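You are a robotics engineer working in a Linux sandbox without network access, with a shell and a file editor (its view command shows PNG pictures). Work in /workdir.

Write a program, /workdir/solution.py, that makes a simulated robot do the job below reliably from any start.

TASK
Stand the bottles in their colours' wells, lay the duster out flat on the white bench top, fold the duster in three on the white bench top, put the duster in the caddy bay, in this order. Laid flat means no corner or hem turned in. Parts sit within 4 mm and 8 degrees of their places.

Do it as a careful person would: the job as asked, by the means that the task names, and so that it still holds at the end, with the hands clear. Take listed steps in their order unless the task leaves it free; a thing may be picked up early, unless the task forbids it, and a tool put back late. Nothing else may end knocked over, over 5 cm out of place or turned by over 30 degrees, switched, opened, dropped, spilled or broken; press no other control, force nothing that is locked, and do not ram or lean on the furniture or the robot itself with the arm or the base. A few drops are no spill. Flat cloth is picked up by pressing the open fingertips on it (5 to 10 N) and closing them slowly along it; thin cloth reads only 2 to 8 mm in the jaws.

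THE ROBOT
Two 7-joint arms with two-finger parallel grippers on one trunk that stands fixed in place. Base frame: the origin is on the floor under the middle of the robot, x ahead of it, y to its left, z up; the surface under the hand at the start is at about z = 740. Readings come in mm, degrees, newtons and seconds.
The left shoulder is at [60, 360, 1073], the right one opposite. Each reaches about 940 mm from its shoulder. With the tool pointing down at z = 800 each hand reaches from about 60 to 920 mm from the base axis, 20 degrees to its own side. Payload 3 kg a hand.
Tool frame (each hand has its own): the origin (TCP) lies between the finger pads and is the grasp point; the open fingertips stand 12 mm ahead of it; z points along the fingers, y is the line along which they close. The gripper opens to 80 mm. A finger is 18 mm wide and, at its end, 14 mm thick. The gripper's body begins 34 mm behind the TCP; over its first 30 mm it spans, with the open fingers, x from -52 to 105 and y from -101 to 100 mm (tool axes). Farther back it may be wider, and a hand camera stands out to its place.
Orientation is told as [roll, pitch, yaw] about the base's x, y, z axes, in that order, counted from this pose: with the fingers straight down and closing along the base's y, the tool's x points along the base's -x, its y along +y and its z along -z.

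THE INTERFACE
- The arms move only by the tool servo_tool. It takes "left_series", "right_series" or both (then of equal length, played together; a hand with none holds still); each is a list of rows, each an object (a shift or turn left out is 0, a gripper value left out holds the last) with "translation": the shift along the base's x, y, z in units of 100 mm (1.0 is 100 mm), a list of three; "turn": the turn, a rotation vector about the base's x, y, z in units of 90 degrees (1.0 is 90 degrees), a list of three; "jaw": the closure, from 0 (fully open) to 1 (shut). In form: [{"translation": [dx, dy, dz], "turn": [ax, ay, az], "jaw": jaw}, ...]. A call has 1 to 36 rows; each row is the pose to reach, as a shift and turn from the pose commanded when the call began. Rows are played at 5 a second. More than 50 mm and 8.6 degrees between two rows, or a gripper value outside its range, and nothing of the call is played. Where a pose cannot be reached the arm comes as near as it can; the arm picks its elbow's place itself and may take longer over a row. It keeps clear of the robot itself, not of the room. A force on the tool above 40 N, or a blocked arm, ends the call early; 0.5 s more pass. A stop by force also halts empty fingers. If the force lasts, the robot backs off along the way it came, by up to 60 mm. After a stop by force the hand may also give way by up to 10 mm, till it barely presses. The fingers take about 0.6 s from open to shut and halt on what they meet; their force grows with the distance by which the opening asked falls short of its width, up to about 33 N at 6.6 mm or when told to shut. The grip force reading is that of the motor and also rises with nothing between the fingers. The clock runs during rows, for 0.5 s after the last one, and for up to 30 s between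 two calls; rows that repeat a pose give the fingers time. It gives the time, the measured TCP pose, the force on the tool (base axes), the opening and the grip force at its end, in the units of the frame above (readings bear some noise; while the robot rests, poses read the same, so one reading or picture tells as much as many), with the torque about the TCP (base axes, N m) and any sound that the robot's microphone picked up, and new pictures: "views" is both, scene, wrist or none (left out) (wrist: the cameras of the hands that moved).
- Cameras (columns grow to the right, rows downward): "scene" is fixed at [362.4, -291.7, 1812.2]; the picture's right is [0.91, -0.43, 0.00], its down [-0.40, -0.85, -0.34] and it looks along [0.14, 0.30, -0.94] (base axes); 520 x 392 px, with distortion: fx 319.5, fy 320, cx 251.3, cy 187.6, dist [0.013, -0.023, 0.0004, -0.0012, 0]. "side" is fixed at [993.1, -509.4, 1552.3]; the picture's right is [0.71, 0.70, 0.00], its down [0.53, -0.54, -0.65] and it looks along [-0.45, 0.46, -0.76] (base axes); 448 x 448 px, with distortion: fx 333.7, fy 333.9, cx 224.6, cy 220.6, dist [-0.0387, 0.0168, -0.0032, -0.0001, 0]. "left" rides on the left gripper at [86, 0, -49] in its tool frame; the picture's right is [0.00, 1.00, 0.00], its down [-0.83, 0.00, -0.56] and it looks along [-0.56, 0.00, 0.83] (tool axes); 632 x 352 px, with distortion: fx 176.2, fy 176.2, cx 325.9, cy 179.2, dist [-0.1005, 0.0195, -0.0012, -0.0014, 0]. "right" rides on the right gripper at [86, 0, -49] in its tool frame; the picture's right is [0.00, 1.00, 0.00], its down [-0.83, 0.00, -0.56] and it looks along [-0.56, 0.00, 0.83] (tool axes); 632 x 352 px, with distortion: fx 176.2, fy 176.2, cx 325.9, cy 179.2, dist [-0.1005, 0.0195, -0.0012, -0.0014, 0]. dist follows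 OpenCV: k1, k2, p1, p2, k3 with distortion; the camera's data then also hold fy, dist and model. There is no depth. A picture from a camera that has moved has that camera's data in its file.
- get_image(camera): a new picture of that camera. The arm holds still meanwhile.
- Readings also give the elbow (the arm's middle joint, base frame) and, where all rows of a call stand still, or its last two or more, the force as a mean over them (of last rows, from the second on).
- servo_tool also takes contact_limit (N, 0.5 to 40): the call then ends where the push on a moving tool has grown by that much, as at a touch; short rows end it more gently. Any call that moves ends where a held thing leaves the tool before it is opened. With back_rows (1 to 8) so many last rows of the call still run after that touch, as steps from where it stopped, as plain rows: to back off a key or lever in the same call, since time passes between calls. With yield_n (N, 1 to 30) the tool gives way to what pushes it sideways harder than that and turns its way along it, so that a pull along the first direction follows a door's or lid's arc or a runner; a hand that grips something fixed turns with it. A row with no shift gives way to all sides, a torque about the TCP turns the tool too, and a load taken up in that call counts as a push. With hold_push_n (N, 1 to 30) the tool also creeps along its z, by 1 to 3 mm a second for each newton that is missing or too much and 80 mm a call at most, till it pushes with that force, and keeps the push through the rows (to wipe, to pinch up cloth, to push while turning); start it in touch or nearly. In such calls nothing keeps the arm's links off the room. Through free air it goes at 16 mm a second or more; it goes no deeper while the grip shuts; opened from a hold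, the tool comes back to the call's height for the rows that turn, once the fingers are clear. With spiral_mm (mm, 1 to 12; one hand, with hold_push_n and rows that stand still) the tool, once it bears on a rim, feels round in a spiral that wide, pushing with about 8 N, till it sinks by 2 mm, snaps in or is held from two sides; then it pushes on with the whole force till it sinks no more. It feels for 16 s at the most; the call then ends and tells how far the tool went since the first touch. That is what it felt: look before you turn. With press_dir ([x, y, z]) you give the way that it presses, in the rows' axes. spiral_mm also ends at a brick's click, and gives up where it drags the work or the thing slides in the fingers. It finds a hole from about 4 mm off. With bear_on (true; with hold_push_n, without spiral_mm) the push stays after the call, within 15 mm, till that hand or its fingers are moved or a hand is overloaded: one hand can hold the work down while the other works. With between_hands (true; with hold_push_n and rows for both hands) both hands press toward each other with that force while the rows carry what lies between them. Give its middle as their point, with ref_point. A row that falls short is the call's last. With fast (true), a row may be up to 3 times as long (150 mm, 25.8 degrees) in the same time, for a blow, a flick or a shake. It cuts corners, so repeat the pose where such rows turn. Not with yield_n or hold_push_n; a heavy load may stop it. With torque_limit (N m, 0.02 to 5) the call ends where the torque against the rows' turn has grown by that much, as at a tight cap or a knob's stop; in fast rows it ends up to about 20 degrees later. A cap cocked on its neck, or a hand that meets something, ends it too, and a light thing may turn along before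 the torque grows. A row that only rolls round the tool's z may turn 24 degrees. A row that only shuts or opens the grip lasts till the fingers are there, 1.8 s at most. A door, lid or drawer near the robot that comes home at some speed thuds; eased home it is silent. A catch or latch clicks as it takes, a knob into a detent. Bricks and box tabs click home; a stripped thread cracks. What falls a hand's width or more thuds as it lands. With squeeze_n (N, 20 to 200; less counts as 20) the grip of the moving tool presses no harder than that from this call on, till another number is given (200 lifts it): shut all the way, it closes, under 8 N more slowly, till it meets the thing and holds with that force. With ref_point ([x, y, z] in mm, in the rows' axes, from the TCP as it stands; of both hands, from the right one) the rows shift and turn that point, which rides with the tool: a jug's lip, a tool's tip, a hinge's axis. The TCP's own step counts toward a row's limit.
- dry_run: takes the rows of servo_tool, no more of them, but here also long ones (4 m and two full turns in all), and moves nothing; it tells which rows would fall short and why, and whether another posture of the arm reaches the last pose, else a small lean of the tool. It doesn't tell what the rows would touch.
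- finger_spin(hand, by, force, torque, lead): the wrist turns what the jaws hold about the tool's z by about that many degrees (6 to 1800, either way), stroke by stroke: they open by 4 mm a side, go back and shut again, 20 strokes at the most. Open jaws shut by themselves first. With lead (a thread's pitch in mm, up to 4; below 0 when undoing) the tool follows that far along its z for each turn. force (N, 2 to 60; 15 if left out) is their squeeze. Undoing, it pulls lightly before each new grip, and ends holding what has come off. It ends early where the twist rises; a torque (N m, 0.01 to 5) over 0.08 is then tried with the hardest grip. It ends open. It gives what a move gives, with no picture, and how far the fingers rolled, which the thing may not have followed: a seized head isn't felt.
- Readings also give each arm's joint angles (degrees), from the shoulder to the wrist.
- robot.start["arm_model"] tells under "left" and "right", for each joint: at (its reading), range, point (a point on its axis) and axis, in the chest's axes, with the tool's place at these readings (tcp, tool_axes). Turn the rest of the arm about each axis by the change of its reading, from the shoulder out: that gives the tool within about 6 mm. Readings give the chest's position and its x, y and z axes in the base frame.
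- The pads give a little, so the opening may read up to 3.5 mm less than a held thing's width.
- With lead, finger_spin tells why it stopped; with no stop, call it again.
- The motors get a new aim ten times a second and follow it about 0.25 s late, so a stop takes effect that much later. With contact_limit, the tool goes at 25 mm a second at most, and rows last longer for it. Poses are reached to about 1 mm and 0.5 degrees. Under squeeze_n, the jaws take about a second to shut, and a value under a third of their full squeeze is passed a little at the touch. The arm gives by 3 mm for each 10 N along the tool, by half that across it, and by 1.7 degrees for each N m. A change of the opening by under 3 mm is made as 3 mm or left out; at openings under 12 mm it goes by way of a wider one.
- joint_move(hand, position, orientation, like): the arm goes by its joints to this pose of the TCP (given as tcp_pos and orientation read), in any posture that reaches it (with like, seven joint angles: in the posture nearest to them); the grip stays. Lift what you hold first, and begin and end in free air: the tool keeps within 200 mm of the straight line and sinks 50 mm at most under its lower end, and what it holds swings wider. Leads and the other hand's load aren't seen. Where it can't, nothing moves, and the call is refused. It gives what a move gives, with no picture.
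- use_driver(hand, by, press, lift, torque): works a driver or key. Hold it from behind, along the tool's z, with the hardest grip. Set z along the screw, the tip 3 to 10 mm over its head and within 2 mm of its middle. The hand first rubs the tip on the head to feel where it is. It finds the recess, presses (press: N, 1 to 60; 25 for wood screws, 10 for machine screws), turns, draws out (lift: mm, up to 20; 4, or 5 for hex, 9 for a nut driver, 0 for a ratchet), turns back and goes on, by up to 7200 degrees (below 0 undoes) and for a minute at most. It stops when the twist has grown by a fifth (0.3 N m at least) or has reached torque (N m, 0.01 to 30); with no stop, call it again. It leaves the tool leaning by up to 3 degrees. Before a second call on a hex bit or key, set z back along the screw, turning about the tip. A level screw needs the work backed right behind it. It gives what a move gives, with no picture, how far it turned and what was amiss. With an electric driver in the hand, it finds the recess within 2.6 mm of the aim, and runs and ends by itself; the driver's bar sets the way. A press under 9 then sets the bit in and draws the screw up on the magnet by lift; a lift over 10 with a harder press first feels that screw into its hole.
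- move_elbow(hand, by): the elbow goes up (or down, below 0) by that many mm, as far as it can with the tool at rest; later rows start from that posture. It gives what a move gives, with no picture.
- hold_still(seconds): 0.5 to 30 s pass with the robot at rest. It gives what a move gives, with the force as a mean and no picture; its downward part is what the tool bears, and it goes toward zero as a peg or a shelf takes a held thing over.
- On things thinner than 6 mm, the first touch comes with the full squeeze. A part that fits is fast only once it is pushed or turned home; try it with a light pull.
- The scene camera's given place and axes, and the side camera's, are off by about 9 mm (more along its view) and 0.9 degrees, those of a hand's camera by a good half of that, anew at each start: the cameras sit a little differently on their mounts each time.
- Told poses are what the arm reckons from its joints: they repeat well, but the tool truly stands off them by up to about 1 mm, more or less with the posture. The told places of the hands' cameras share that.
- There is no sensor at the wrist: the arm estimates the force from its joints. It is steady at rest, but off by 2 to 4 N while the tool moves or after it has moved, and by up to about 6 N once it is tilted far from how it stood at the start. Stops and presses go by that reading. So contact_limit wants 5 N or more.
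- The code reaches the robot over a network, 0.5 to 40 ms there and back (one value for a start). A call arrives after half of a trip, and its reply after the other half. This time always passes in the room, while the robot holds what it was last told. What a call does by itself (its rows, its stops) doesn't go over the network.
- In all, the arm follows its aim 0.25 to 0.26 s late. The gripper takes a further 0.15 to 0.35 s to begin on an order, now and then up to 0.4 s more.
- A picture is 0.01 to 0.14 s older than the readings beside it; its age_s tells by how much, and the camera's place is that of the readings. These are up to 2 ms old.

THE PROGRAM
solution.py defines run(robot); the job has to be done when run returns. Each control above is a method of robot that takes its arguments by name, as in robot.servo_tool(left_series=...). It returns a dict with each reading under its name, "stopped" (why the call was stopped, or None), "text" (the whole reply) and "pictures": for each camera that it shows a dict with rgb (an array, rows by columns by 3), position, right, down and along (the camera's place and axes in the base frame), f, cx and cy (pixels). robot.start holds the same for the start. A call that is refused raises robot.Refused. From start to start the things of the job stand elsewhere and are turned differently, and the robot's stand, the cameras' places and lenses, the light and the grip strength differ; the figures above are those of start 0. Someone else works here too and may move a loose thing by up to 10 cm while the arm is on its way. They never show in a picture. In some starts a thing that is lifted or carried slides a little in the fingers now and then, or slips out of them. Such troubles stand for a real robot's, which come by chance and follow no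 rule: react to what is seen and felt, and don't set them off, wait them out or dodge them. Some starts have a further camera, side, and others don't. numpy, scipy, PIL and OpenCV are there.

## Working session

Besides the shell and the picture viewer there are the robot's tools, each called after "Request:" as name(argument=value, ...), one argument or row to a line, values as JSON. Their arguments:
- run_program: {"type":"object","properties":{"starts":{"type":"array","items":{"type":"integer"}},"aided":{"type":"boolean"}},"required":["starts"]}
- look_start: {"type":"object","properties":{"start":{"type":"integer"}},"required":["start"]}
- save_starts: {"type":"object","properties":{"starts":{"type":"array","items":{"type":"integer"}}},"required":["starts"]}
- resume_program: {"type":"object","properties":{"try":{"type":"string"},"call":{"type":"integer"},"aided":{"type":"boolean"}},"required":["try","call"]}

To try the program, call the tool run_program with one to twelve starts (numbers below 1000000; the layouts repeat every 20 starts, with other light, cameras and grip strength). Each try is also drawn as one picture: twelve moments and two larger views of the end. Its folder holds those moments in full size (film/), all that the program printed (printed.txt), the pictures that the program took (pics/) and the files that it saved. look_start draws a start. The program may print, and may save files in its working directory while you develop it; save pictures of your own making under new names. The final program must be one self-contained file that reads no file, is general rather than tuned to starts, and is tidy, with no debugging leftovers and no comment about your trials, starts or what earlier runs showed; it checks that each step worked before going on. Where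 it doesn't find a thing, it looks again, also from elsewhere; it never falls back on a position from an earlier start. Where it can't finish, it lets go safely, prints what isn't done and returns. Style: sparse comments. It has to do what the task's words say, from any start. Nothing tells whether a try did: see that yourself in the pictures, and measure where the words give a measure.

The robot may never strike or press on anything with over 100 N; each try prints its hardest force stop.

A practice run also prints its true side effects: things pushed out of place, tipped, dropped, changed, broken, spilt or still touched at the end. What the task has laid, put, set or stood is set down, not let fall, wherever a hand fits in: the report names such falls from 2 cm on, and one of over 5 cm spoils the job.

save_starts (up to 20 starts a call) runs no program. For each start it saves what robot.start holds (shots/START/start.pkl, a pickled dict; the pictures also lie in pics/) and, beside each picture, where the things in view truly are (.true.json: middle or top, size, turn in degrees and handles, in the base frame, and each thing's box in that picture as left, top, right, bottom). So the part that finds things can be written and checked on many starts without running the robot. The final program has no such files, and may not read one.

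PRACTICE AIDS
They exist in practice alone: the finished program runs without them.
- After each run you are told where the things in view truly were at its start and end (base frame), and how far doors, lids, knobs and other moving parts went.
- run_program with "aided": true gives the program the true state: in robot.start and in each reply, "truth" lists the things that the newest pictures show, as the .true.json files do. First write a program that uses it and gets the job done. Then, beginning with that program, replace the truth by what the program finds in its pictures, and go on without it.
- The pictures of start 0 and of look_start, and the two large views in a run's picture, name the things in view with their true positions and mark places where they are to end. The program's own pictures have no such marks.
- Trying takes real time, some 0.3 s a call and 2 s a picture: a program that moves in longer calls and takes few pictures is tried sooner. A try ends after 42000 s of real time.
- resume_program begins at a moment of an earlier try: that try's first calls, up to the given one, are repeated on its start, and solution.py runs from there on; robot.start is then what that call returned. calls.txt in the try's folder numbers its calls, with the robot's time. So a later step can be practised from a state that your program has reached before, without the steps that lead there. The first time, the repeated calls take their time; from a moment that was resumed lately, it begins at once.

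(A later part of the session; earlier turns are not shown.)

View /workdir/v/a.png

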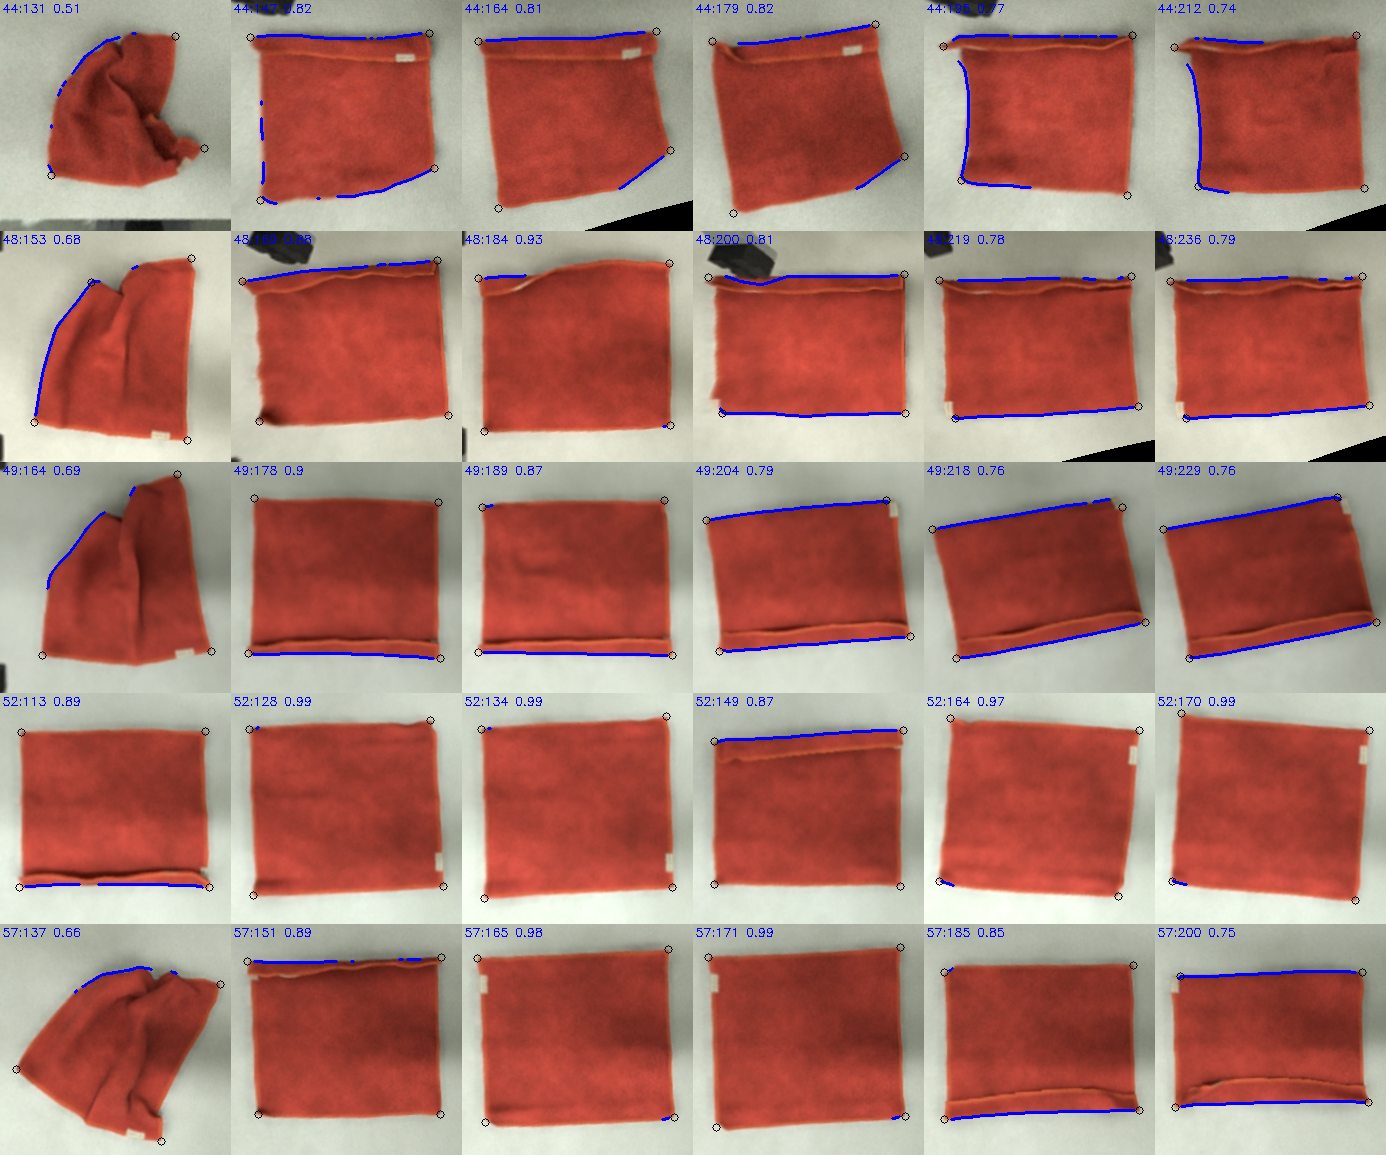

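```bash
cd /workdir && wc -l src/* && cat build.sh lg.sh && cat src/a_motion.py src/b_vision.py
```

```text
  160 src/a_motion.py
  391 src/b_vision.py
  156 src/base0.py
  104 src/c_cloth.py
  111 src/d_bench.py
   79 src/debug.py
  278 src/e_bottles.py
   13 src/exp.py
  207 src/f_duster.py
   13 src/run_all.py
   10 src/run_bottles.py
   11 src/run_x.py
 1533 total
#!/bin/bash
cd /workdir; cat src/[a-z]_*.py > solution.py
for f in "$@"; do cat src/$f.py >> solution.py; done
python -m pyflakes solution.py 2>/dev/null | head; python -c "import ast;ast.parse(open('solution.py').read())"; wc -l solution.py
#!/bin/bash
# lg.sh run from to
awk "/^ *#$2 /,/^ *#$3 /" runs/$1/log.txt | grep -e '#' -e 'TRUE duster' -e '!!' $4 | grep -v -e dry -e None | sed 's/^ *//; s/  */ /g; s/g=[0-9.]*//g; s/\[ /[/g; s/\. / /g; s/\.\]/]/g; s/\.0,/,/g; s/\.0\]/]/g; s/-0\b/0/g' | cut -c1-200
"""Stands the bottles in their wells, lays the duster flat, folds it in three and puts it in the caddy bay.

A pose is (x, y, z, yaw, pitch, roll) of a tool point in the base frame, in mm and degrees.
"""
import contextlib
import itertools

import cv2
import numpy as np
from scipy import ndimage
from scipy.optimize import least_squares
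from scipy.sparse.csgraph import dijkstra
from scipy.spatial.transform import Rotation

HANDS = ('left', 'right')
OTHER = {'left': 'right', 'right': 'left'}
SHOULDER = {'left': np.array([60.0, 360.0]), 'right': np.array([60.0, -360.0])}
MIDDLE_YAW = {'left': -50.0, 'right': 75.0}
PARK = {'left': [430, 460, 1080, 0, 0, 0], 'right': [430, -440, 1080, 0, 0, 0]}
POSTURE = [0, -30, 0, 145, 0, 65, 0]
PADS = np.array([[1.0, -44.8, 1.1], [1.0, 44.8, 1.1]])
UP = np.array([0.0, 0.0, 1.0, 0.0, 0.0, 0.0])
BENCH = 740.0
HOVER_Z, TRAVEL_Z = BENCH + 188, BENCH + 340

HUES = {'red': 4, 'yellow': 45, 'green': 132, 'blue': 221}
SATURATIONS = {'red': 0.68, 'yellow': 0.78, 'green': 0.46, 'blue': 0.6}
# Bottle sections: bottom height and radius, top height and radius, whether coloured.
BOTTLE = ((0.5, 22.4, 48, 22.6, 1), (48, 23.0, 98, 23.0, 0), (98, 22.6, 104, 22.6, 1), (104, 22.6, 118, 11.5, 1),
          (118, 11.0, 127, 11.0, 1), (126.8, 13.7, 143, 13.7, 0), (143, 6.0, 156, 6.0, 0))
BOTTLE_RADIUS, CAP_HEIGHT = 23.0, 131.0
STANDING, LYING = (20, 20, 0, 0, 0), (30, 30, 20, 40, 30)
CADDY_HALF, CADDY_TOP, CADDY_FLOOR = np.array([160.0, 112.5]), 794.0, 744.0
WELL_RADIUS, WELL_PITCH, WELL_ROW = 31.5, 77.3, -73.5
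BAY_ROW, BAY_HALF = 37.0, np.array([155.0, 70.0])
DUSTER_LENGTH, DUSTER_WIDTH, PINCH = 270.0, 243.0, 30.0


class Failed(Exception):
    """A step that cannot be finished."""


class Retry(Exception):
    """A move did not go as planned: let go, look again and start the step anew."""


def unit(v):
    return np.asarray(v, float) / max(np.linalg.norm(v), 1e-9)


def heading(v):
    return np.degrees(np.arctan2(v[1], v[0]))


def toward(degrees):
    return np.array([np.cos(np.radians(degrees)), np.sin(np.radians(degrees))])


def across(v):
    return np.array([-v[1], v[0]])


def at_height(xy, z):
    xy = np.asarray(xy, float)
    return np.concatenate([xy[..., :2], np.full(xy.shape[:-1] + (1,), z)], -1)


def pose(xy, z, yaw=0.0, pitch=0.0, roll=0.0):
    return np.array([xy[0], xy[1], z, yaw, pitch, roll], float)


def tool_axes(p):
    return Rotation.from_euler('ZYX', p[3:], degrees=True).as_matrix() @ np.diag([-1.0, 1.0, -1.0])


def wrist_yaw(hand, yaw):
    return (yaw - MIDDLE_YAW[hand] + 180) % 360 - 180 + MIDDLE_YAW[hand]


def nearest_hands(xy):
    return sorted(HANDS, key=lambda hand: np.linalg.norm(xy[:2] - SHOULDER[hand]))


class Arms:
    """Moves the hands through poses and keeps the latest readings."""

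    def __init__(self, robot):
        self.robot, self.now = robot, robot.start

    def pose(self, hand):
        roll, pitch, yaw = self.now[hand + '_orientation']
        return np.array([*self.now[hand + '_tcp_pos'], wrist_yaw(hand, yaw), pitch, roll], float)

    def raised(self, hand, z):
        p = self.pose(hand)
        return pose(p, z, *p[3:])

    def width(self, hand):
        return self.now[hand + '_gripper_width']

    def force(self, hand):
        return np.array(self.now[hand + '_contact_force'], float)

    def series(self, hand, poses, opening=None):
        start = self.pose(hand)
        jaw = {} if opening is None else {'jaw': 1 - opening / 80}
        turns = [Rotation.from_matrix(tool_axes(p) @ tool_axes(start).T).as_rotvec(degrees=True) for p in poses]
        return [{'translation': ((p[:3] - start[:3]) / 100).tolist(), 'turn': (turn / 90).tolist(), **jaw}
                for p, turn in zip(poses, turns)]

    def subdivide(self, ways, step, turn):
        """Rows (row, hand, pose) that take the hands through their waypoints together."""
        marks = np.array([[self.pose(hand), *np.atleast_2d(way)] for hand, way in ways.items()]).swapaxes(0, 1)
        rows = []
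        for a, b, limit in zip(marks, marks[1:], np.broadcast_to(step, len(marks) - 1)):
            shift, swing = np.linalg.norm((b - a).reshape(-1, 2, 3), axis=2).max(0)
            rows += list(np.linspace(a, b, 1 + int(np.ceil(max(shift / limit, swing / turn, 0.1))))[1:])
        return np.array(rows)

    def reaches(self, ways):
        rows = self.subdivide(ways, 250, 45)
        series = {hand + '_series': self.series(hand, rows[:, k]) for k, hand in enumerate(ways)}
        try:
            return not any('short' in key for key in self.robot.dry_run(**series))
        except self.robot.Refused:
            return False

    def move(self, ways, step=45.0, turn=7.5, opening=None, rest=0, views='none', **options):
        """Plays the waypoints of one or both hands; tells whether they got to the end."""
        rows = self.subdivide(ways, step, turn)
        rows = np.concatenate([rows] + [rows[-1:]] * rest)
        while len(rows):
            small_turn = np.abs(rows[:36, :, 3:] - rows[0, :, 3:]).sum(2).max(1) < 160
            part, rows = np.split(rows, [int(np.cumprod(small_turn).sum())])
            series = {hand + '_series': self.series(hand, part[:, k], opening) for k, hand in enumerate(ways)}
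            self.now = self.robot.servo_tool(**series, views='none' if len(rows) else views, **options)
            missed = max(np.linalg.norm(self.pose(hand)[:3] - part[-1, k, :3]) for k, hand in enumerate(ways))
            if self.now['stopped'] or missed > (4.5 if any('out of reach' in key for key in self.now) else 15):
                return False
        return True

    def stay(self, hands, rows=1, opening=None, **options):
        row = {} if opening is None else {'jaw': 1 - opening / 80}
        self.now = self.robot.servo_tool(**{hand + '_series': [row] * rows for hand in hands}, **options)

    def twisted(self, hand):
        return abs(self.now[hand + '_joint angles'][2]) > 50

    def park(self, *hands):
        """Takes the hands out of the way, and the arms back to an upright posture."""
        def away(hand):
            return np.abs(self.pose(hand) - PARK[hand]).max() > 10

        ways = {hand: [self.raised(hand, max(self.pose(hand)[2], 1030)), PARK[hand]] for hand in hands if away(hand)}
        if ways and not self.move(ways):
            self.move({hand: way[0] + pose(80 * unit(way[0][:2] - SHOULDER[hand]), 0) for hand, way in ways.items()})
        for hand in hands:
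            if self.pose(hand)[2] > 1000 and (away(hand) or self.twisted(hand)):
                with contextlib.suppress(self.robot.Refused):
                    self.now = self.robot.joint_move(hand=hand, position=PARK[hand][:3], orientation=[0, 0, 0], like=POSTURE)


CIRCLE = toward(np.arange(0, 360, 10)).T


def ramp(value, low, high):
    return np.clip((value - low) / (high - low), 0, 1)


def blur(image, sigma):
    return cv2.GaussianBlur(np.asarray(image, np.float32), (0, 0), sigma)


def known_mean(layers, least=1):
    """Mean over the layers that aren't NaN; NaN where there are too few."""
    count = np.isfinite(layers).sum(0)
    return np.where(count >= least, np.nansum(layers, 0) / np.maximum(count, 1), np.nan)


class Grid:
    """Square cells over a part of the bench; rows run along x and columns along y."""

    def __init__(self, low, high, cell):
        self.low, self.cell = np.array(low, float), cell
        self.xy = np.stack(np.meshgrid(*(np.arange(a, b, cell) for a, b in zip(low, high)), indexing='ij'), -1)

    def read(self, layer, xy):
        index = np.clip(np.round((xy - self.low) / self.cell).astype(int), 0, np.array(layer.shape) - 1)
        return layer[index[..., 0], index[..., 1]]

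    def around(self, layer, offsets):
        """At each cell, the mean of the layer at these offsets from it."""
        cells = np.round(np.asarray(offsets) / self.cell).astype(int)
        reach = np.abs(cells).max()
        kernel = np.zeros((2 * reach + 1,) * 2, np.float32)
        np.add.at(kernel, tuple((cells + reach).T), 1 / len(cells))
        seen = cv2.filter2D(np.isfinite(layer).astype(np.float32), -1, kernel)
        total = cv2.filter2D(np.nan_to_num(layer).astype(np.float32), -1, kernel)
        return np.where(seen > 0.6, total / np.maximum(seen, 0.6), np.nan)

    def peaks(self, score, count):
        score = np.nan_to_num(score, nan=-9)
        tops = np.argwhere((score == ndimage.maximum_filter(score, int(50 / self.cell))) & (score > 0))
        return sorted(((score[i, j], self.xy[i, j]) for i, j in tops), key=lambda top: -top[0])[:count]


WORKSPACE = Grid((140, -780), (1100, 720), 4.0)


class View:
    """A hand camera's picture, balanced on the white bench, with layers that are NaN behind the fingers."""

    def __init__(self, picture, hand_pose, opening, mount):
        self.picture, self.hand_pose = picture, hand_pose
        self.remount(mount)
        rgb = picture['rgb'].astype(np.float32)
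        grey = cv2.blur(rgb, (5, 5))[:230:4, ::4].reshape(-1, 3)
        grey = grey[np.argsort(grey.min(1))][int(0.8 * len(grey)):int(0.97 * len(grey))]
        self.hue, self.saturation, self.value = cv2.split(
            cv2.cvtColor(blur(rgb / np.median(grey, 0), 0.6), cv2.COLOR_RGB2HSV))
        self.hidden = np.zeros(rgb.shape[:2], np.float32)
        self.hidden[300:] = np.nan
        for side in (-1, 1):
            finger = [(x, side * (opening / 2 + y), z) for x in (-11, 11)
                      for y, z in ((-1, 14), (15, 14), (-1, -13), (12, -34), (38, -34))]
            cv2.fillConvexPoly(self.hidden, cv2.convexHull(self.project(self.on_tool(finger)).astype(np.int32)), np.nan)

    def remount(self, mount):
        """Corrects the told camera pose by a shift and a turn in its own axes."""
        told = np.array([self.picture[axis] for axis in ('right', 'down', 'along')], float)
        self.position = self.picture['position'] + mount[:3] @ told
        self.axes = Rotation.from_rotvec(mount[3:], degrees=True).as_matrix().T @ told

    def on_tool(self, points):
        return self.hand_pose[:3] + np.asarray(points) @ tool_axes(self.hand_pose).T

    def project(self, points):
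        p = self.picture
        local = (np.asarray(points, float) - self.position) @ self.axes.T
        x, y = (np.clip(local[..., k] / np.maximum(local[..., 2], 1), -3, 3) for k in (0, 1))
        k1, k2, p1, p2, k3 = p['dist']
        r = x * x + y * y
        scale = 1 + r * (k1 + r * (k2 + r * k3))
        return np.stack([p['f'] * (x * scale + 2 * p1 * x * y + p2 * (r + 2 * x * x)) + p['cx'],
                         p['fy'] * (y * scale + p1 * (r + 2 * y * y) + 2 * p2 * x * y) + p['cy']], -1)

    def sample(self, layer, points):
        uv = self.project(points).astype(np.float32)
        return cv2.remap(layer, uv[..., 0], uv[..., 1], cv2.INTER_LINEAR, borderValue=np.nan)

    def near_hue(self, name):
        return ramp(np.abs((self.hue - HUES[name] + 180) % 360 - 180), 24, 16) + self.hidden

    def colour(self, name):
        return self.near_hue(name) * ramp(self.saturation / SATURATIONS[name], 0.12, 0.88) * ramp(self.value, 0.1, 0.2)

    def chroma(self, name):
        return self.near_hue(name) * self.saturation * self.value

    def white(self):
        return ramp(self.value * (1 - self.saturation), 0.35, 0.6) + self.hidden


def find_pads(views):
    """Pixels of the two open finger pads: the blobs that are dark in all of a camera's pictures."""
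    corner = np.array([170, 200])
    patch = np.max([view.value for view in views], 0)[corner[1]:320, corner[0]:480]
    low, high = np.percentile(patch, (3, 50))
    for level in (0.25, 0.2, 0.15, 0.1):
        dark = ndimage.binary_opening(patch < low + level * (high - low), np.ones((5, 5)))
        _, _, stats, middles = cv2.connectedComponentsWithStats(dark.astype(np.uint8))
        pair = 1 + np.argsort(-stats[1:, 4])[:2]
        if len(pair) == 2 and 500 < stats[pair[1], 4] and stats[pair[0], 4] < 1.15 * stats[pair[1], 4]:
            return middles[pair[np.argsort(middles[pair, 0])]] + corner
    return None


def mount_error(view, pads, mount):
    view.remount(mount)
    return np.r_[(view.project(view.on_tool(PADS)) - pads).ravel() / 0.4, mount / (4, 4, 7, 0.35, 0.35, 0.35)]


def rim_points(centre, radius=WELL_RADIUS):
    return at_height(centre + CIRCLE * radius, CADDY_TOP)


def rim_edges(view, colour, centre, span):
    """Where the colour falls off outward round a well: which rim points show it, their pixels and normals."""
    radii = WELL_RADIUS + np.arange(-span, span, 0.25)
    points = np.stack([rim_points(centre, radius) for radius in radii], 1)
    fall = -ndimage.gaussian_filter1d(view.sample(view.chroma(colour), points), 2, axis=1, order=1)
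    steepest = np.nan_to_num(fall).argmax(1)
    good = (fall.max(1) > 0.004) & (steepest > 1) & (steepest < len(radii) - 2)
    ring = view.project(rim_points(centre))
    normal = across((np.roll(ring, 1, 0) - np.roll(ring, -1, 0)).T).T
    normal /= np.linalg.norm(normal, axis=1, keepdims=True) + 1e-9
    return good, view.project(points[np.arange(len(points)), steepest]), normal


def rim_error(view, centre, edges):
    good, pixels, normal = edges
    return ((view.project(rim_points(centre)) - pixels) * normal).sum(1)[good]


def fit_well(views, colour, centre):
    def error(xy):
        return np.concatenate([rim_error(view, xy, found) for view, found in zip(views, edges)])

    for span in (7, 4, 3):
        edges = [rim_edges(view, colour, centre, span) for view in views]
        if len(error(centre)) < 14:
            return None
        centre = least_squares(error, centre, loss='cauchy', f_scale=0.5).x
    return centre if (np.abs(error(centre)) < 0.8).sum() >= 14 else None


def fit_mount(views, pads, mount, wells):
    """Refines a camera's mount and the wells together, from views of them at several turns of the wrist."""
    def error(x):
        errors = [3 * mount_error(view, pads, x[:6]) / np.sqrt(len(views)) for view in views]
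        return np.concatenate(errors + [rim_error(view, x[6 + 2 * k:8 + 2 * k], found) for view, k, found in edges])

    state, edges = np.concatenate([mount, *wells.values()]), []
    for span in (8, 4, 3):
        error(state)
        edges = [(view, k, rim_edges(view, colour, state[6 + 2 * k:8 + 2 * k], span))
                 for view in views for k, colour in enumerate(wells)]
        state = least_squares(error, state, loss='soft_l1', f_scale=0.7).x
    return state[:6], dict(zip(wells, state[6:].reshape(-1, 2)))


def paint(view, solids, box):
    """Draws convex solids (points, shade), the last one in front, into a box of the view's pixels."""
    low, high = box
    canvas = np.zeros(4 * (high - low)[::-1], np.uint8)
    for points, shade in solids:
        fine = (view.project(points) - low + 0.5) * 4 - 0.5
        cv2.fillConvexPoly(canvas, cv2.convexHull(np.round(fine * 8).astype(np.int32)), 255 * shade, cv2.LINE_8, 3)
    return cv2.resize(canvas, None, fx=0.25, fy=0.25, interpolation=cv2.INTER_AREA) / np.float32(255)


def match(views, layers, shape, leeway, blurs=(3, 2, 1)):
    """Fits shape(view, change) to a layer of each view; gives the change and how well each view agrees."""
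    def patches(margin):
        for view, layer in zip(views, layers):
            pixels = view.project(np.concatenate([points for points, _ in shape(view, change)]))
            low = np.maximum(pixels.min(0) - margin, 0).astype(int)
            high = np.minimum(pixels.max(0) + margin, layer.shape[::-1]).astype(int)
            if (high - low).min() > margin + 4:
                yield view, (low, high), layer[low[1]:high[1], low[0]:high[0]]

    def error(x):
        misfit = [blur(np.nan_to_num(blur(paint(view, shape(view, x), box), 0.8) - seen), sigma).ravel()
                  for view, box, seen in parts]
        return np.concatenate(misfit + [x[free] / leeway[free]])

    leeway = np.array(leeway, float)
    free, change = leeway > 0, np.zeros(len(leeway))
    for sigma in blurs:
        parts = list(patches(8 + 3 * sigma))
        for _ in range(4):
            slopes = np.array([error(change + d) - error(change - d) for d in np.eye(len(free))[free] * sigma / 2])
            step = np.linalg.lstsq(slopes.T, error(change), rcond=None)[0]
            change[free] -= sigma * np.clip(step, -4, 4)
            if np.abs(step).max() < 0.15:
                break
    agreement = []
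    for view, box, seen in patches(8):
        drawn = paint(view, shape(view, change), box)
        inside, fringe = seen[drawn > 0.9], seen[(drawn < 0.05) & (blur(drawn, 2.5) > 0.03)]
        if np.isfinite(inside).sum() > max(0.4 * len(inside), 20) and np.isfinite(fringe).any():
            agreement.append(np.nanmean(inside) - np.nanmean(fringe))
    return change, agreement


class Bottle:
    """A bottle's colour, the middle of its cap and its axis from foot to cap."""

    def __init__(self, colour, cap, axis=(0, 0, 1), quality=0.0):
        self.colour, self.cap, self.axis, self.quality = colour, np.array(cap, float), unit(axis), quality

    def at(self, height):
        return self.cap + (height - CAP_HEIGHT) * self.axis

    def lean(self):
        return np.degrees(np.arccos(self.axis[2]))

    def upright(self):
        return self.lean() < 25

    def distance(self, xy):
        return np.min([np.linalg.norm(xy - self.at(h)[:2], axis=-1) for h in range(10, 150, 22)], 0) - BOTTLE_RADIUS

    def sideways(self):
        first = unit(np.cross(self.axis, (1, 0, 0) if self.axis[2] > 0.7 else (0, 0, 1)))
        return np.array([first, np.cross(first, self.axis)])

    def changed(self, change):
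        return Bottle(self.colour, self.cap + change[:3], self.axis + change[3:] @ self.sideways() / CAP_HEIGHT)

    def solids(self, view):
        ring = CIRCLE @ self.sideways()
        eye = (view.position - self.at(0)) @ self.axis
        return [(np.vstack([self.at(low) + r0 * ring, self.at(high) + r1 * ring]), coloured)
                for low, r0, high, r1, coloured in sorted(BOTTLE, key=lambda s: -abs((s[0] + s[2]) / 2 - eye))]

    def fitted(self, views, leeway, blurs=(3, 2, 1)):
        """The bottle as the views show it; leeway is for the cap's x, y, z and the foot's swing, in mm."""
        change, agreement = match(views, [view.colour(self.colour) for view in views],
                                  lambda view, x: self.changed(x).solids(view), leeway, blurs)
        bottle = self.changed(change)
        bottle.quality = sum(sorted(agreement)[-3:]) / min(len(views), 3)
        return bottle


def standing_guesses(views, colour, grid):
    scores = []
    for view in views:
        near = view.position[:2] - grid.xy
        near /= np.linalg.norm(near, axis=-1, keepdims=True) + 1e-9
        side = near[..., ::-1] * (-1, 1)

        def probe(layer, *spots):
            return np.mean([view.sample(layer, at_height(grid.xy + a * near + b * side, BENCH + z))
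                            for a, b, z in spots], 0)

        own = view.colour(colour)
        shoulder = probe(own, (20, 0, 107), (6, 18, 108), (6, -18, 108))
        cap, beside = probe(view.white(), (0, 0, 143)), probe(own, (0, 34, 104), (0, -34, 104))
        scores.append(shoulder * (0.3 + 0.7 * cap) * (1 - 0.7 * beside))
    return [Bottle(colour, at_height(xy, BENCH + CAP_HEIGHT))
            for _, xy in grid.peaks(known_mean(scores, min(2, len(views))) - 0.2, 3)]


def lying_guesses(views, colour, grid):
    found = []
    for z in (BENCH + 26, BENCH + 52, CADDY_TOP + 24):
        layer = known_mean([view.sample(view.colour(colour), at_height(grid.xy, z)) for view in views], 2)
        for azimuth in range(0, 360, 15):
            frame = np.array([toward(azimuth), toward(azimuth + 90)])
            bands = [(s - CAP_HEIGHT, t) for s in (10, 24, 38, 102, 106, 110) for t in (-12, 0, 12)]
            blank = [(s - CAP_HEIGHT, t) for s in (-14, 58, 72, 86, 136) for t in (-8, 8)]
            blank += [(s - CAP_HEIGHT, t) for s in (22, 102) for t in (-40, 40)]
            score = grid.around(layer, bands @ frame) - grid.around(layer, blank @ frame)
            found += [(top, Bottle(colour, at_height(xy, z), (*frame[0], 0))) for top, xy in grid.peaks(score, 1)]
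    return [bottle for _, bottle in sorted(found, key=lambda guess: -guess[0])[:4]]


def find_bottle(views, colour, grid=WORKSPACE):
    fits = [guess.fitted(views, STANDING, (2, 1)) for guess in standing_guesses(views, colour, grid)]
    if len(views) > 1 and not any(fit.quality > 0.68 for fit in fits):
        fits += [guess.fitted(views, LYING) for guess in lying_guesses(views, colour, grid)]
    return max((fit for fit in fits if fit.quality > 0.45), key=lambda fit: fit.quality, default=None)


def rim_score(views, colour, grid):
    layers = [view.sample(view.chroma(colour), at_height(grid.xy, CADDY_TOP)) for view in views]
    rings = [sum(weight * grid.around(layer, radius * CIRCLE) for radius, weight in ((14, -0.3), (28, 1), (38, -0.7)))
             for layer in layers]
    return np.nan_to_num(known_mean(rings, min(2, len(views))))


def find_wells(views):
    """The four coloured rims that stand in a row, or None."""
    candidates = [[xy for _, xy in WORKSPACE.peaks(rim_score(views, colour, WORKSPACE), 4)] for colour in HUES]
    for row in itertools.product(*candidates):
        gaps = sorted(np.linalg.norm(a - b) for a, b in itertools.combinations(row, 2))
        if np.abs(gaps - WELL_PITCH * np.array([1, 1, 1, 2, 2, 3])).max() < 12:
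            return dict(zip(HUES, row))
    return None


class Caddy:
    """The caddy's middle, its axes (along the wells, toward the bay) and each well's place in them."""

    def __init__(self, wells, views):
        row = np.array(list(wells.values()))
        along = np.linalg.svd(row - row.mean(0))[2][0]
        along *= np.sign(along[0])

        def darkness(side):
            points = at_height([row + side * (CADDY_HALF[1] - WELL_ROW - 6)], CADDY_TOP - 15)
            return -np.nanmean([view.sample(view.value + view.hidden, points) for view in views])

        self.axes = np.array([along, max((across(along), -across(along)), key=darkness)])
        self.middle = row.mean(0) - WELL_ROW * self.axes[1]
        self.wells = {colour: self.local(xy) for colour, xy in wells.items()}

    def local(self, xy):
        return (np.asarray(xy)[..., :2] - self.middle) @ self.axes.T

    def place(self, local):
        return self.middle + np.asarray(local) @ self.axes

    def well(self, colour):
        return self.place(self.wells[colour])

    def distance(self, xy):
        return np.linalg.norm(np.maximum(np.abs(self.local(xy)) - CADDY_HALF, 0), axis=-1)

    def follow(self, views):
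        """Finds the caddy anew by the rims of its wells; tells whether it did."""
        grid = Grid(self.middle - 330, self.middle + 330, 3.0)
        scores = {colour: rim_score(views, colour, grid) for colour in HUES}

        def best_place(turn):
            axes = self.axes @ (toward(turn), toward(turn + 90))
            total = sum(grid.read(scores[colour], grid.xy + self.wells[colour] @ axes) for colour in HUES)
            return total.max(), grid.xy.reshape(-1, 2)[total.argmax()], axes

        _, middle, axes = max((best_place(turn) for turn in range(-30, 31, 2)), key=lambda place: place[0])
        rims = [(local, fit_well(views, colour, middle + local @ axes)) for colour, local in self.wells.items()]
        rims = [rim for rim in rims if rim[1] is not None]
        if len(rims) < 2:
            return False
        local, seen = np.array(rims).swapaxes(0, 1)
        along = unit(np.polyfit(local[:, 0], seen, 1)[0])
        self.axes = np.array([along, across(along) * np.sign(across(along) @ axes[1])])
        self.middle = (seen - local @ self.axes).mean(0)
        return True


def find_edge(views):
    """The x of the bench's front edge."""
    grid = WORKSPACE
    bright = known_mean([view.sample(view.white() * np.minimum(view.value, 1), at_height(grid.xy, BENCH))
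                         for view in views])
    rise = np.median(np.nan_to_num(bright[4:] - bright[:-4])[:, np.abs(grid.xy[0, :, 1]) < 450], axis=1)
    return grid.xy[ndimage.gaussian_filter1d(rise, 1).argmax() + 2, 0, 0] if rise.max() > 0.1 else None


def find_leaflet(views, edge, caddy):
    """Corners of the footprint of the leaning leaflet, on whose plane all views show the same print, or None."""
    width, depth, slope = 420.0, 193.0, 0.53
    rise, side = np.meshgrid(np.arange(15, 200, 6.0), np.arange(-600, 600, 6.0), indexing='ij')
    layers = [blur(view.value, 1) - blur(view.value, 5) + view.hidden for view in views]

    def shared_print(x, turn):
        xy = (x, 0) + side[..., None] * toward(turn + 90) + rise[..., None] * slope * toward(turn)
        seen = np.array([view.sample(layer, np.dstack([xy, BENCH + rise])) for view, layer in zip(views, layers)])
        seen = np.clip(np.nan_to_num(seen), -0.1, 0.1) * (caddy.distance(xy) > 25)
        window = ndimage.uniform_filter1d((seen.sum(0) ** 2 - 1.3 * (seen ** 2).sum(0)).sum(0), int(width / 6) - 10)
        window = ndimage.gaussian_filter1d(window, 6)
        return window.max(), x, turn, side[0, window.argmax()]

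    _, x, turn, _ = max(shared_print(x, turn) for x in edge + np.arange(280, 700, 12) for turn in range(-24, 25, 6))
    score, x, turn, offset = max(shared_print(x + dx, turn + dt) for dx in range(-12, 13, 4) for dt in range(-4, 5, 2))
    if score < 0.25:
        return None
    corners = [(0, -width / 2), (depth, -width / 2), (depth, width / 2), (0, width / 2)] + np.array([0, offset])
    return (x, 0) + corners @ np.array([toward(turn), toward(turn + 90)])
```

```bash
cd /workdir && cat src/c_cloth.py src/d_bench.py
```

```text
def cloth_mask(views, grid, caddy, z=BENCH + 4):
    """The largest red patch on the bench or in the bay on which the views agree."""
    layers = np.array([view.sample(view.colour('red'), at_height(grid.xy, z)) for view in views])
    seen = np.isfinite(layers).any(0)
    red = seen & (np.nan_to_num(layers, nan=1).min(0) > 0.5)
    red &= (caddy.distance(grid.xy) > 30) | (caddy.local(grid.xy)[..., 1] > BAY_ROW - BAY_HALF[1])
    labels, count = ndimage.label(ndimage.binary_opening(red))
    sizes = np.bincount(labels.ravel())[1:] * grid.cell ** 2
    if not count or sizes.max() < 3500:
        return np.zeros_like(red)
    return ndimage.binary_fill_holes(labels == 1 + sizes.argmax())


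def without_notches(mask, span):
    closed = mask.astype(np.uint8)
    for angle in range(0, 180, 9):
        stroke = np.zeros((span + 1,) * 2, np.uint8)
        cv2.line(stroke, *(np.round(span / 2 * (1 + side * toward(angle))).astype(int) for side in (-1, 1)), 1)
        closed |= cv2.morphologyEx(mask.astype(np.uint8), cv2.MORPH_CLOSE, stroke | stroke[::-1, ::-1])
    return closed


class Duster:
    """The duster's outline (anticlockwise, a point every millimetre), how much like a hem it is, and its corners."""

    def __init__(self, views, near, caddy, z=BENCH + 3):
        grid = Grid(near - 330, near + 330, 1.0)
        mask = cloth_mask(views, grid, caddy, z)
        if not mask.any():
            raise Retry
        contour = max(cv2.findContours(without_notches(mask, 38), cv2.RETR_EXTERNAL, cv2.CHAIN_APPROX_NONE)[0], key=len)
        rim = ndimage.gaussian_filter1d(grid.low + contour[:, 0, ::-1], 2, axis=0, mode='wrap')
        run = np.cumsum(np.linalg.norm(rim - np.roll(rim, 1, 0), axis=1))
        self.outline = np.stack([np.interp(np.arange(run[-1]), run, axis, period=run[-1]) for axis in rim.T], 1)
        self.polygon = self.outline.astype(np.float32)
        self.area = cv2.contourArea(self.polygon)

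        middle, size, turn = cv2.minAreaRect(self.polygon)
        self.middle, (self.width, self.length) = np.array(middle), sorted(size)
        self.long_axis = toward(turn + 90 * (size[1] > size[0]))

        hue = known_mean([view.sample((view.hue + 180) % 360 + view.hidden, at_height(grid.xy, z)) for view in views])
        self.grid, self.mask = grid, mask
        self.hem_map = ramp(np.nan_to_num(hue - np.median(hue[mask])), 1.5, 3.5) * mask
        self.inward = across((np.roll(self.outline, -3, 0) - np.roll(self.outline, 3, 0)).T).T / 6
        band = self.outline + 2.5 * self.inward
        shown = np.flatnonzero(grid.read(mask, band))
        self.hem = np.interp(np.arange(len(band)), shown, grid.read(self.hem_map, band[shown]), period=len(band))

        ahead = heading((np.roll(self.outline, -20, 0) - self.outline).T)
        bend = (ahead - np.roll(ahead, 20) + 180) % 360 - 180
        self.corners = np.flatnonzero((bend == ndimage.maximum_filter1d(bend, 51, mode='wrap')) & (bend > 35))

    def part(self, start, length):
        return (start + np.arange(0, length, np.sign(length))) % len(self.outline)

    def depth(self, xy):
        return cv2.pointPolygonTest(self.polygon, (float(xy[0]), float(xy[1])), True)

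    def corner(self, index, way):
        """A corner's tip, the way along the side that leaves it anticlockwise (1) or clockwise (-1), and inward."""
        lines = []
        for sense in (way, -way):
            points = self.outline[self.part(index + 5 * sense, 28 * sense)]
            lines.append((points.mean(0), unit(points[14:].mean(0) - points[:14].mean(0))))
        (point, along), _ = lines
        normals = np.array([across(direction) for _, direction in lines])
        offsets = [(point - self.outline[index]) @ normal for (point, _), normal in zip(lines, normals)]
        tip = self.outline[index] + np.linalg.solve(normals.T @ normals + 0.05 * np.eye(2), offsets @ normals)
        return tip, along, way * across(along)

    def hold(self, index, way, inset):
        """Where, and at which yaw, both fingertips stand on the cloth beside a corner, closing across its side."""
        tip, along, inward = self.corner(index, way)
        places = [tip + run * along + (inset + PINCH / 2) * inward for run in range(15, 50, 3)]
        return next((xy for xy in places if self.depth(xy + (PINCH / 2 + 7) * inward) > 9), places[-1]), heading(along)

    def sides(self):
        """Pairs of corners, with a score for being the two ends of one hem, the best first."""
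        found = []
        for a, b in itertools.permutations(self.corners, 2):
            length, chord = (b - a) % len(self.outline), np.linalg.norm(self.outline[b] - self.outline[a])
            if 90 < chord < 1.1 * DUSTER_LENGTH and length < len(self.outline) / 2:
                ends = sum(self.hem[self.part(k + 4 * way, 30 * way)].mean() for k in (a, b) for way in (1, -1))
                misfit = max(DUSTER_WIDTH - chord, 0) / 200 + max(length - DUSTER_LENGTH, 0) / 40
                found.append((4 * self.hem[self.part(a, length)].mean() + ends - misfit, a, b))
        return sorted(found, reverse=True)

    def openness(self):
        return self.area / (DUSTER_LENGTH * DUSTER_WIDTH)

    def creases(self):
        """Which points of the outline are a fold rather than hem."""
        return ndimage.uniform_filter1d(self.hem, 8, mode='wrap') < 0.3

    def turned_under(self):
        """Whether there is a fold whose flap, with its hem, doesn't show on top."""
        rays = self.outline + np.arange(7, 80)[:, None, None] * self.inward
        inner = ndimage.distance_transform_edt(self.mask) > 8
        on_top = self.grid.read(blur(self.hem_map, 1.5) * inner, rays).max(0) > 0.6
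        labels, count = ndimage.label(self.creases())
        return any(on_top[labels == k + 1].mean() < 0.5 for k in range(count))


class Bench:
    """What has been seen of the bench and the things on it, and the ways between them."""

    SURVEY = (((400, 400, 15), (420, -400, 15)), ((470, 170, 20), (470, -130, 20)),
              ((560, 150, -5), (560, -150, -5)), ((640, 330, 25), (620, -330, 25)))

    def __init__(self, arms):
        self.arms = arms
        self.mounts = {hand: np.zeros(6) for hand in HANDS}
        self.edge = self.caddy = self.leaflet = self.cloth = None
        self.bottles = {}

    def view(self, hand):
        picture = self.arms.now.get('pictures', {}).get(hand)
        if picture is None:
            picture = self.arms.robot.get_image(camera=hand)['pictures'][hand]
        return View(picture, self.arms.pose(hand), self.arms.width(hand), self.mounts[hand])

    def look(self, ways, **options):
        self.arms.move(ways, rest=2, views='wrist', **options)
        return [self.view(hand) for hand in ways]

    def sweep(self, shift=0):
        arms = self.arms
        arms.move({hand: arms.raised(hand, TRAVEL_Z) for hand in HANDS})
        return [view for stations in self.SURVEY for view in self.look(
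            {hand: pose((x + shift, y), TRAVEL_Z, 0, pitch) for hand, (x, y, pitch) in zip(HANDS, stations)}, opening=80)]

    def explore(self):
        """Calibrates the hand cameras on their finger pads and on the wells, and finds everything."""
        for shift in (0, 60, -50):
            views, pads = self.sweep(shift), {}
            for k, hand in enumerate(HANDS):
                pads[hand] = find_pads(views[k::2])
                if pads[hand] is not None:
                    self.mounts[hand] = least_squares(lambda m: mount_error(views[k], pads[hand], m), np.zeros(6)).x
                views[k::2] = [View(view.picture, view.hand_pose, 80, self.mounts[hand]) for view in views[k::2]]
            wells, self.edge = find_wells(views[1::2]), find_edge(views)
            if not any(found is None for found in (wells, self.edge, *pads.values())):
                break
        else:
            raise Failed('the caddy or the edge of the bench was not found')
        row = np.mean(list(wells.values()), 0)
        close = [self.look({'right': pose(row + offset, HOVER_Z, yaw, pitch)})[0]
                 for offset, yaw, pitch in (((0, 40), 75, 10), ((0, -40), -75, 10), ((50, 0), 0, 25))]
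        self.mounts['right'], wells = fit_mount(close, pads['right'], self.mounts['right'], wells)
        self.caddy = Caddy(wells, views[1::2])
        self.take_stock(views)

    def take_stock(self, views):
        self.leaflet = find_leaflet(views, self.edge, self.caddy)
        self.bottles = {colour: find_bottle(views, colour) for colour in HUES}
        self.cloth = cloth_mask(views, WORKSPACE, self.caddy, BENCH + 10)
        if self.bottles['red']:
            self.cloth &= self.bottles['red'].distance(WORKSPACE.xy) > 8

    def survey(self, shift=0):
        views = self.sweep(shift)
        self.caddy.follow(views[1::2])
        self.take_stock(views)

    def obstacles(self, lift=0, without=None):
        """For each cell, how far it is from whatever stands higher than lift."""
        grid = WORKSPACE
        blocked = self.cloth.astype(np.uint8) * (lift < 60)
        blocked[-1] = 1
        if self.leaflet is not None:
            beside = unit(self.leaflet[3] - self.leaflet[0]) * np.array([[-25], [-130], [130], [25]])
            cv2.fillConvexPoly(blocked, ((self.leaflet + beside - grid.low) / grid.cell)[:, ::-1].astype(np.int32), 1)
        distances = [grid.cell * (ndimage.distance_transform_edt(blocked == 0) - ndimage.distance_transform_edt(blocked))]
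        if lift < 60:
            distances.append(self.caddy.distance(grid.xy))
        distances += [bottle.distance(grid.xy) for bottle in self.bottles.values()
                      if bottle and bottle.colour != without and bottle.cap[2] + 30 > BENCH + lift]
        return np.min(distances, 0)

    def clearance(self, lift=0, without=None):
        return np.minimum(self.obstacles(lift, without), WORKSPACE.xy[..., 0] - self.edge)

    def floor(self, xy):
        return CADDY_FLOOR if self.caddy.distance(xy) == 0 else BENCH

    def free_spot(self, near, room, hands, without=None, reach=740):
        grid = WORKSPACE
        cost = np.linalg.norm(grid.xy - near, axis=-1) + 20 * np.maximum(room - self.clearance(0, without), 0)
        for hand in hands:
            radius = np.linalg.norm(grid.xy - SHOULDER[hand], axis=-1)
            cost[(radius < 320) | (radius > reach)] = np.inf
        return grid.xy.reshape(-1, 2)[cost.argmin()]

    def route(self, hand, start, goal, clearance):
        """Waypoints of a short way on which a carried bottle touches nothing, or None."""
        grid = WORKSPACE
        nodes = grid.xy[::10, ::10].reshape(-1, 2)
        radius = np.linalg.norm(nodes - SHOULDER[hand], axis=1)
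        nodes = np.vstack([start, goal, nodes[(radius > 300) & (radius < 770) & (grid.read(clearance, nodes) > 32)]])
        lengths = np.linalg.norm(nodes[:, None] - nodes, axis=-1)
        first, second = np.nonzero(lengths < 260)
        room = grid.read(clearance, np.linspace(nodes[first], nodes[second], 30))
        costs = np.zeros_like(lengths)
        costs[first, second] = 15 + lengths[first, second] * (1 + (np.maximum(55 - room, 0) / 8) ** 3).mean(0)
        came_from = dijkstra(costs, indices=1, return_predecessors=True)[1]
        chain = [0]
        while came_from[chain[-1]] >= 0:
            chain.append(came_from[chain[-1]])
        way = nodes[chain]
        trace = np.linspace(way[:-1], way[1:], 60)
        needed = np.minimum(31, grid.read(clearance, start) - 5 + 0.2 * np.linalg.norm(trace - start, axis=-1))
        return way if len(way) > 1 and (grid.read(clearance, trace) >= needed).all() else None
```

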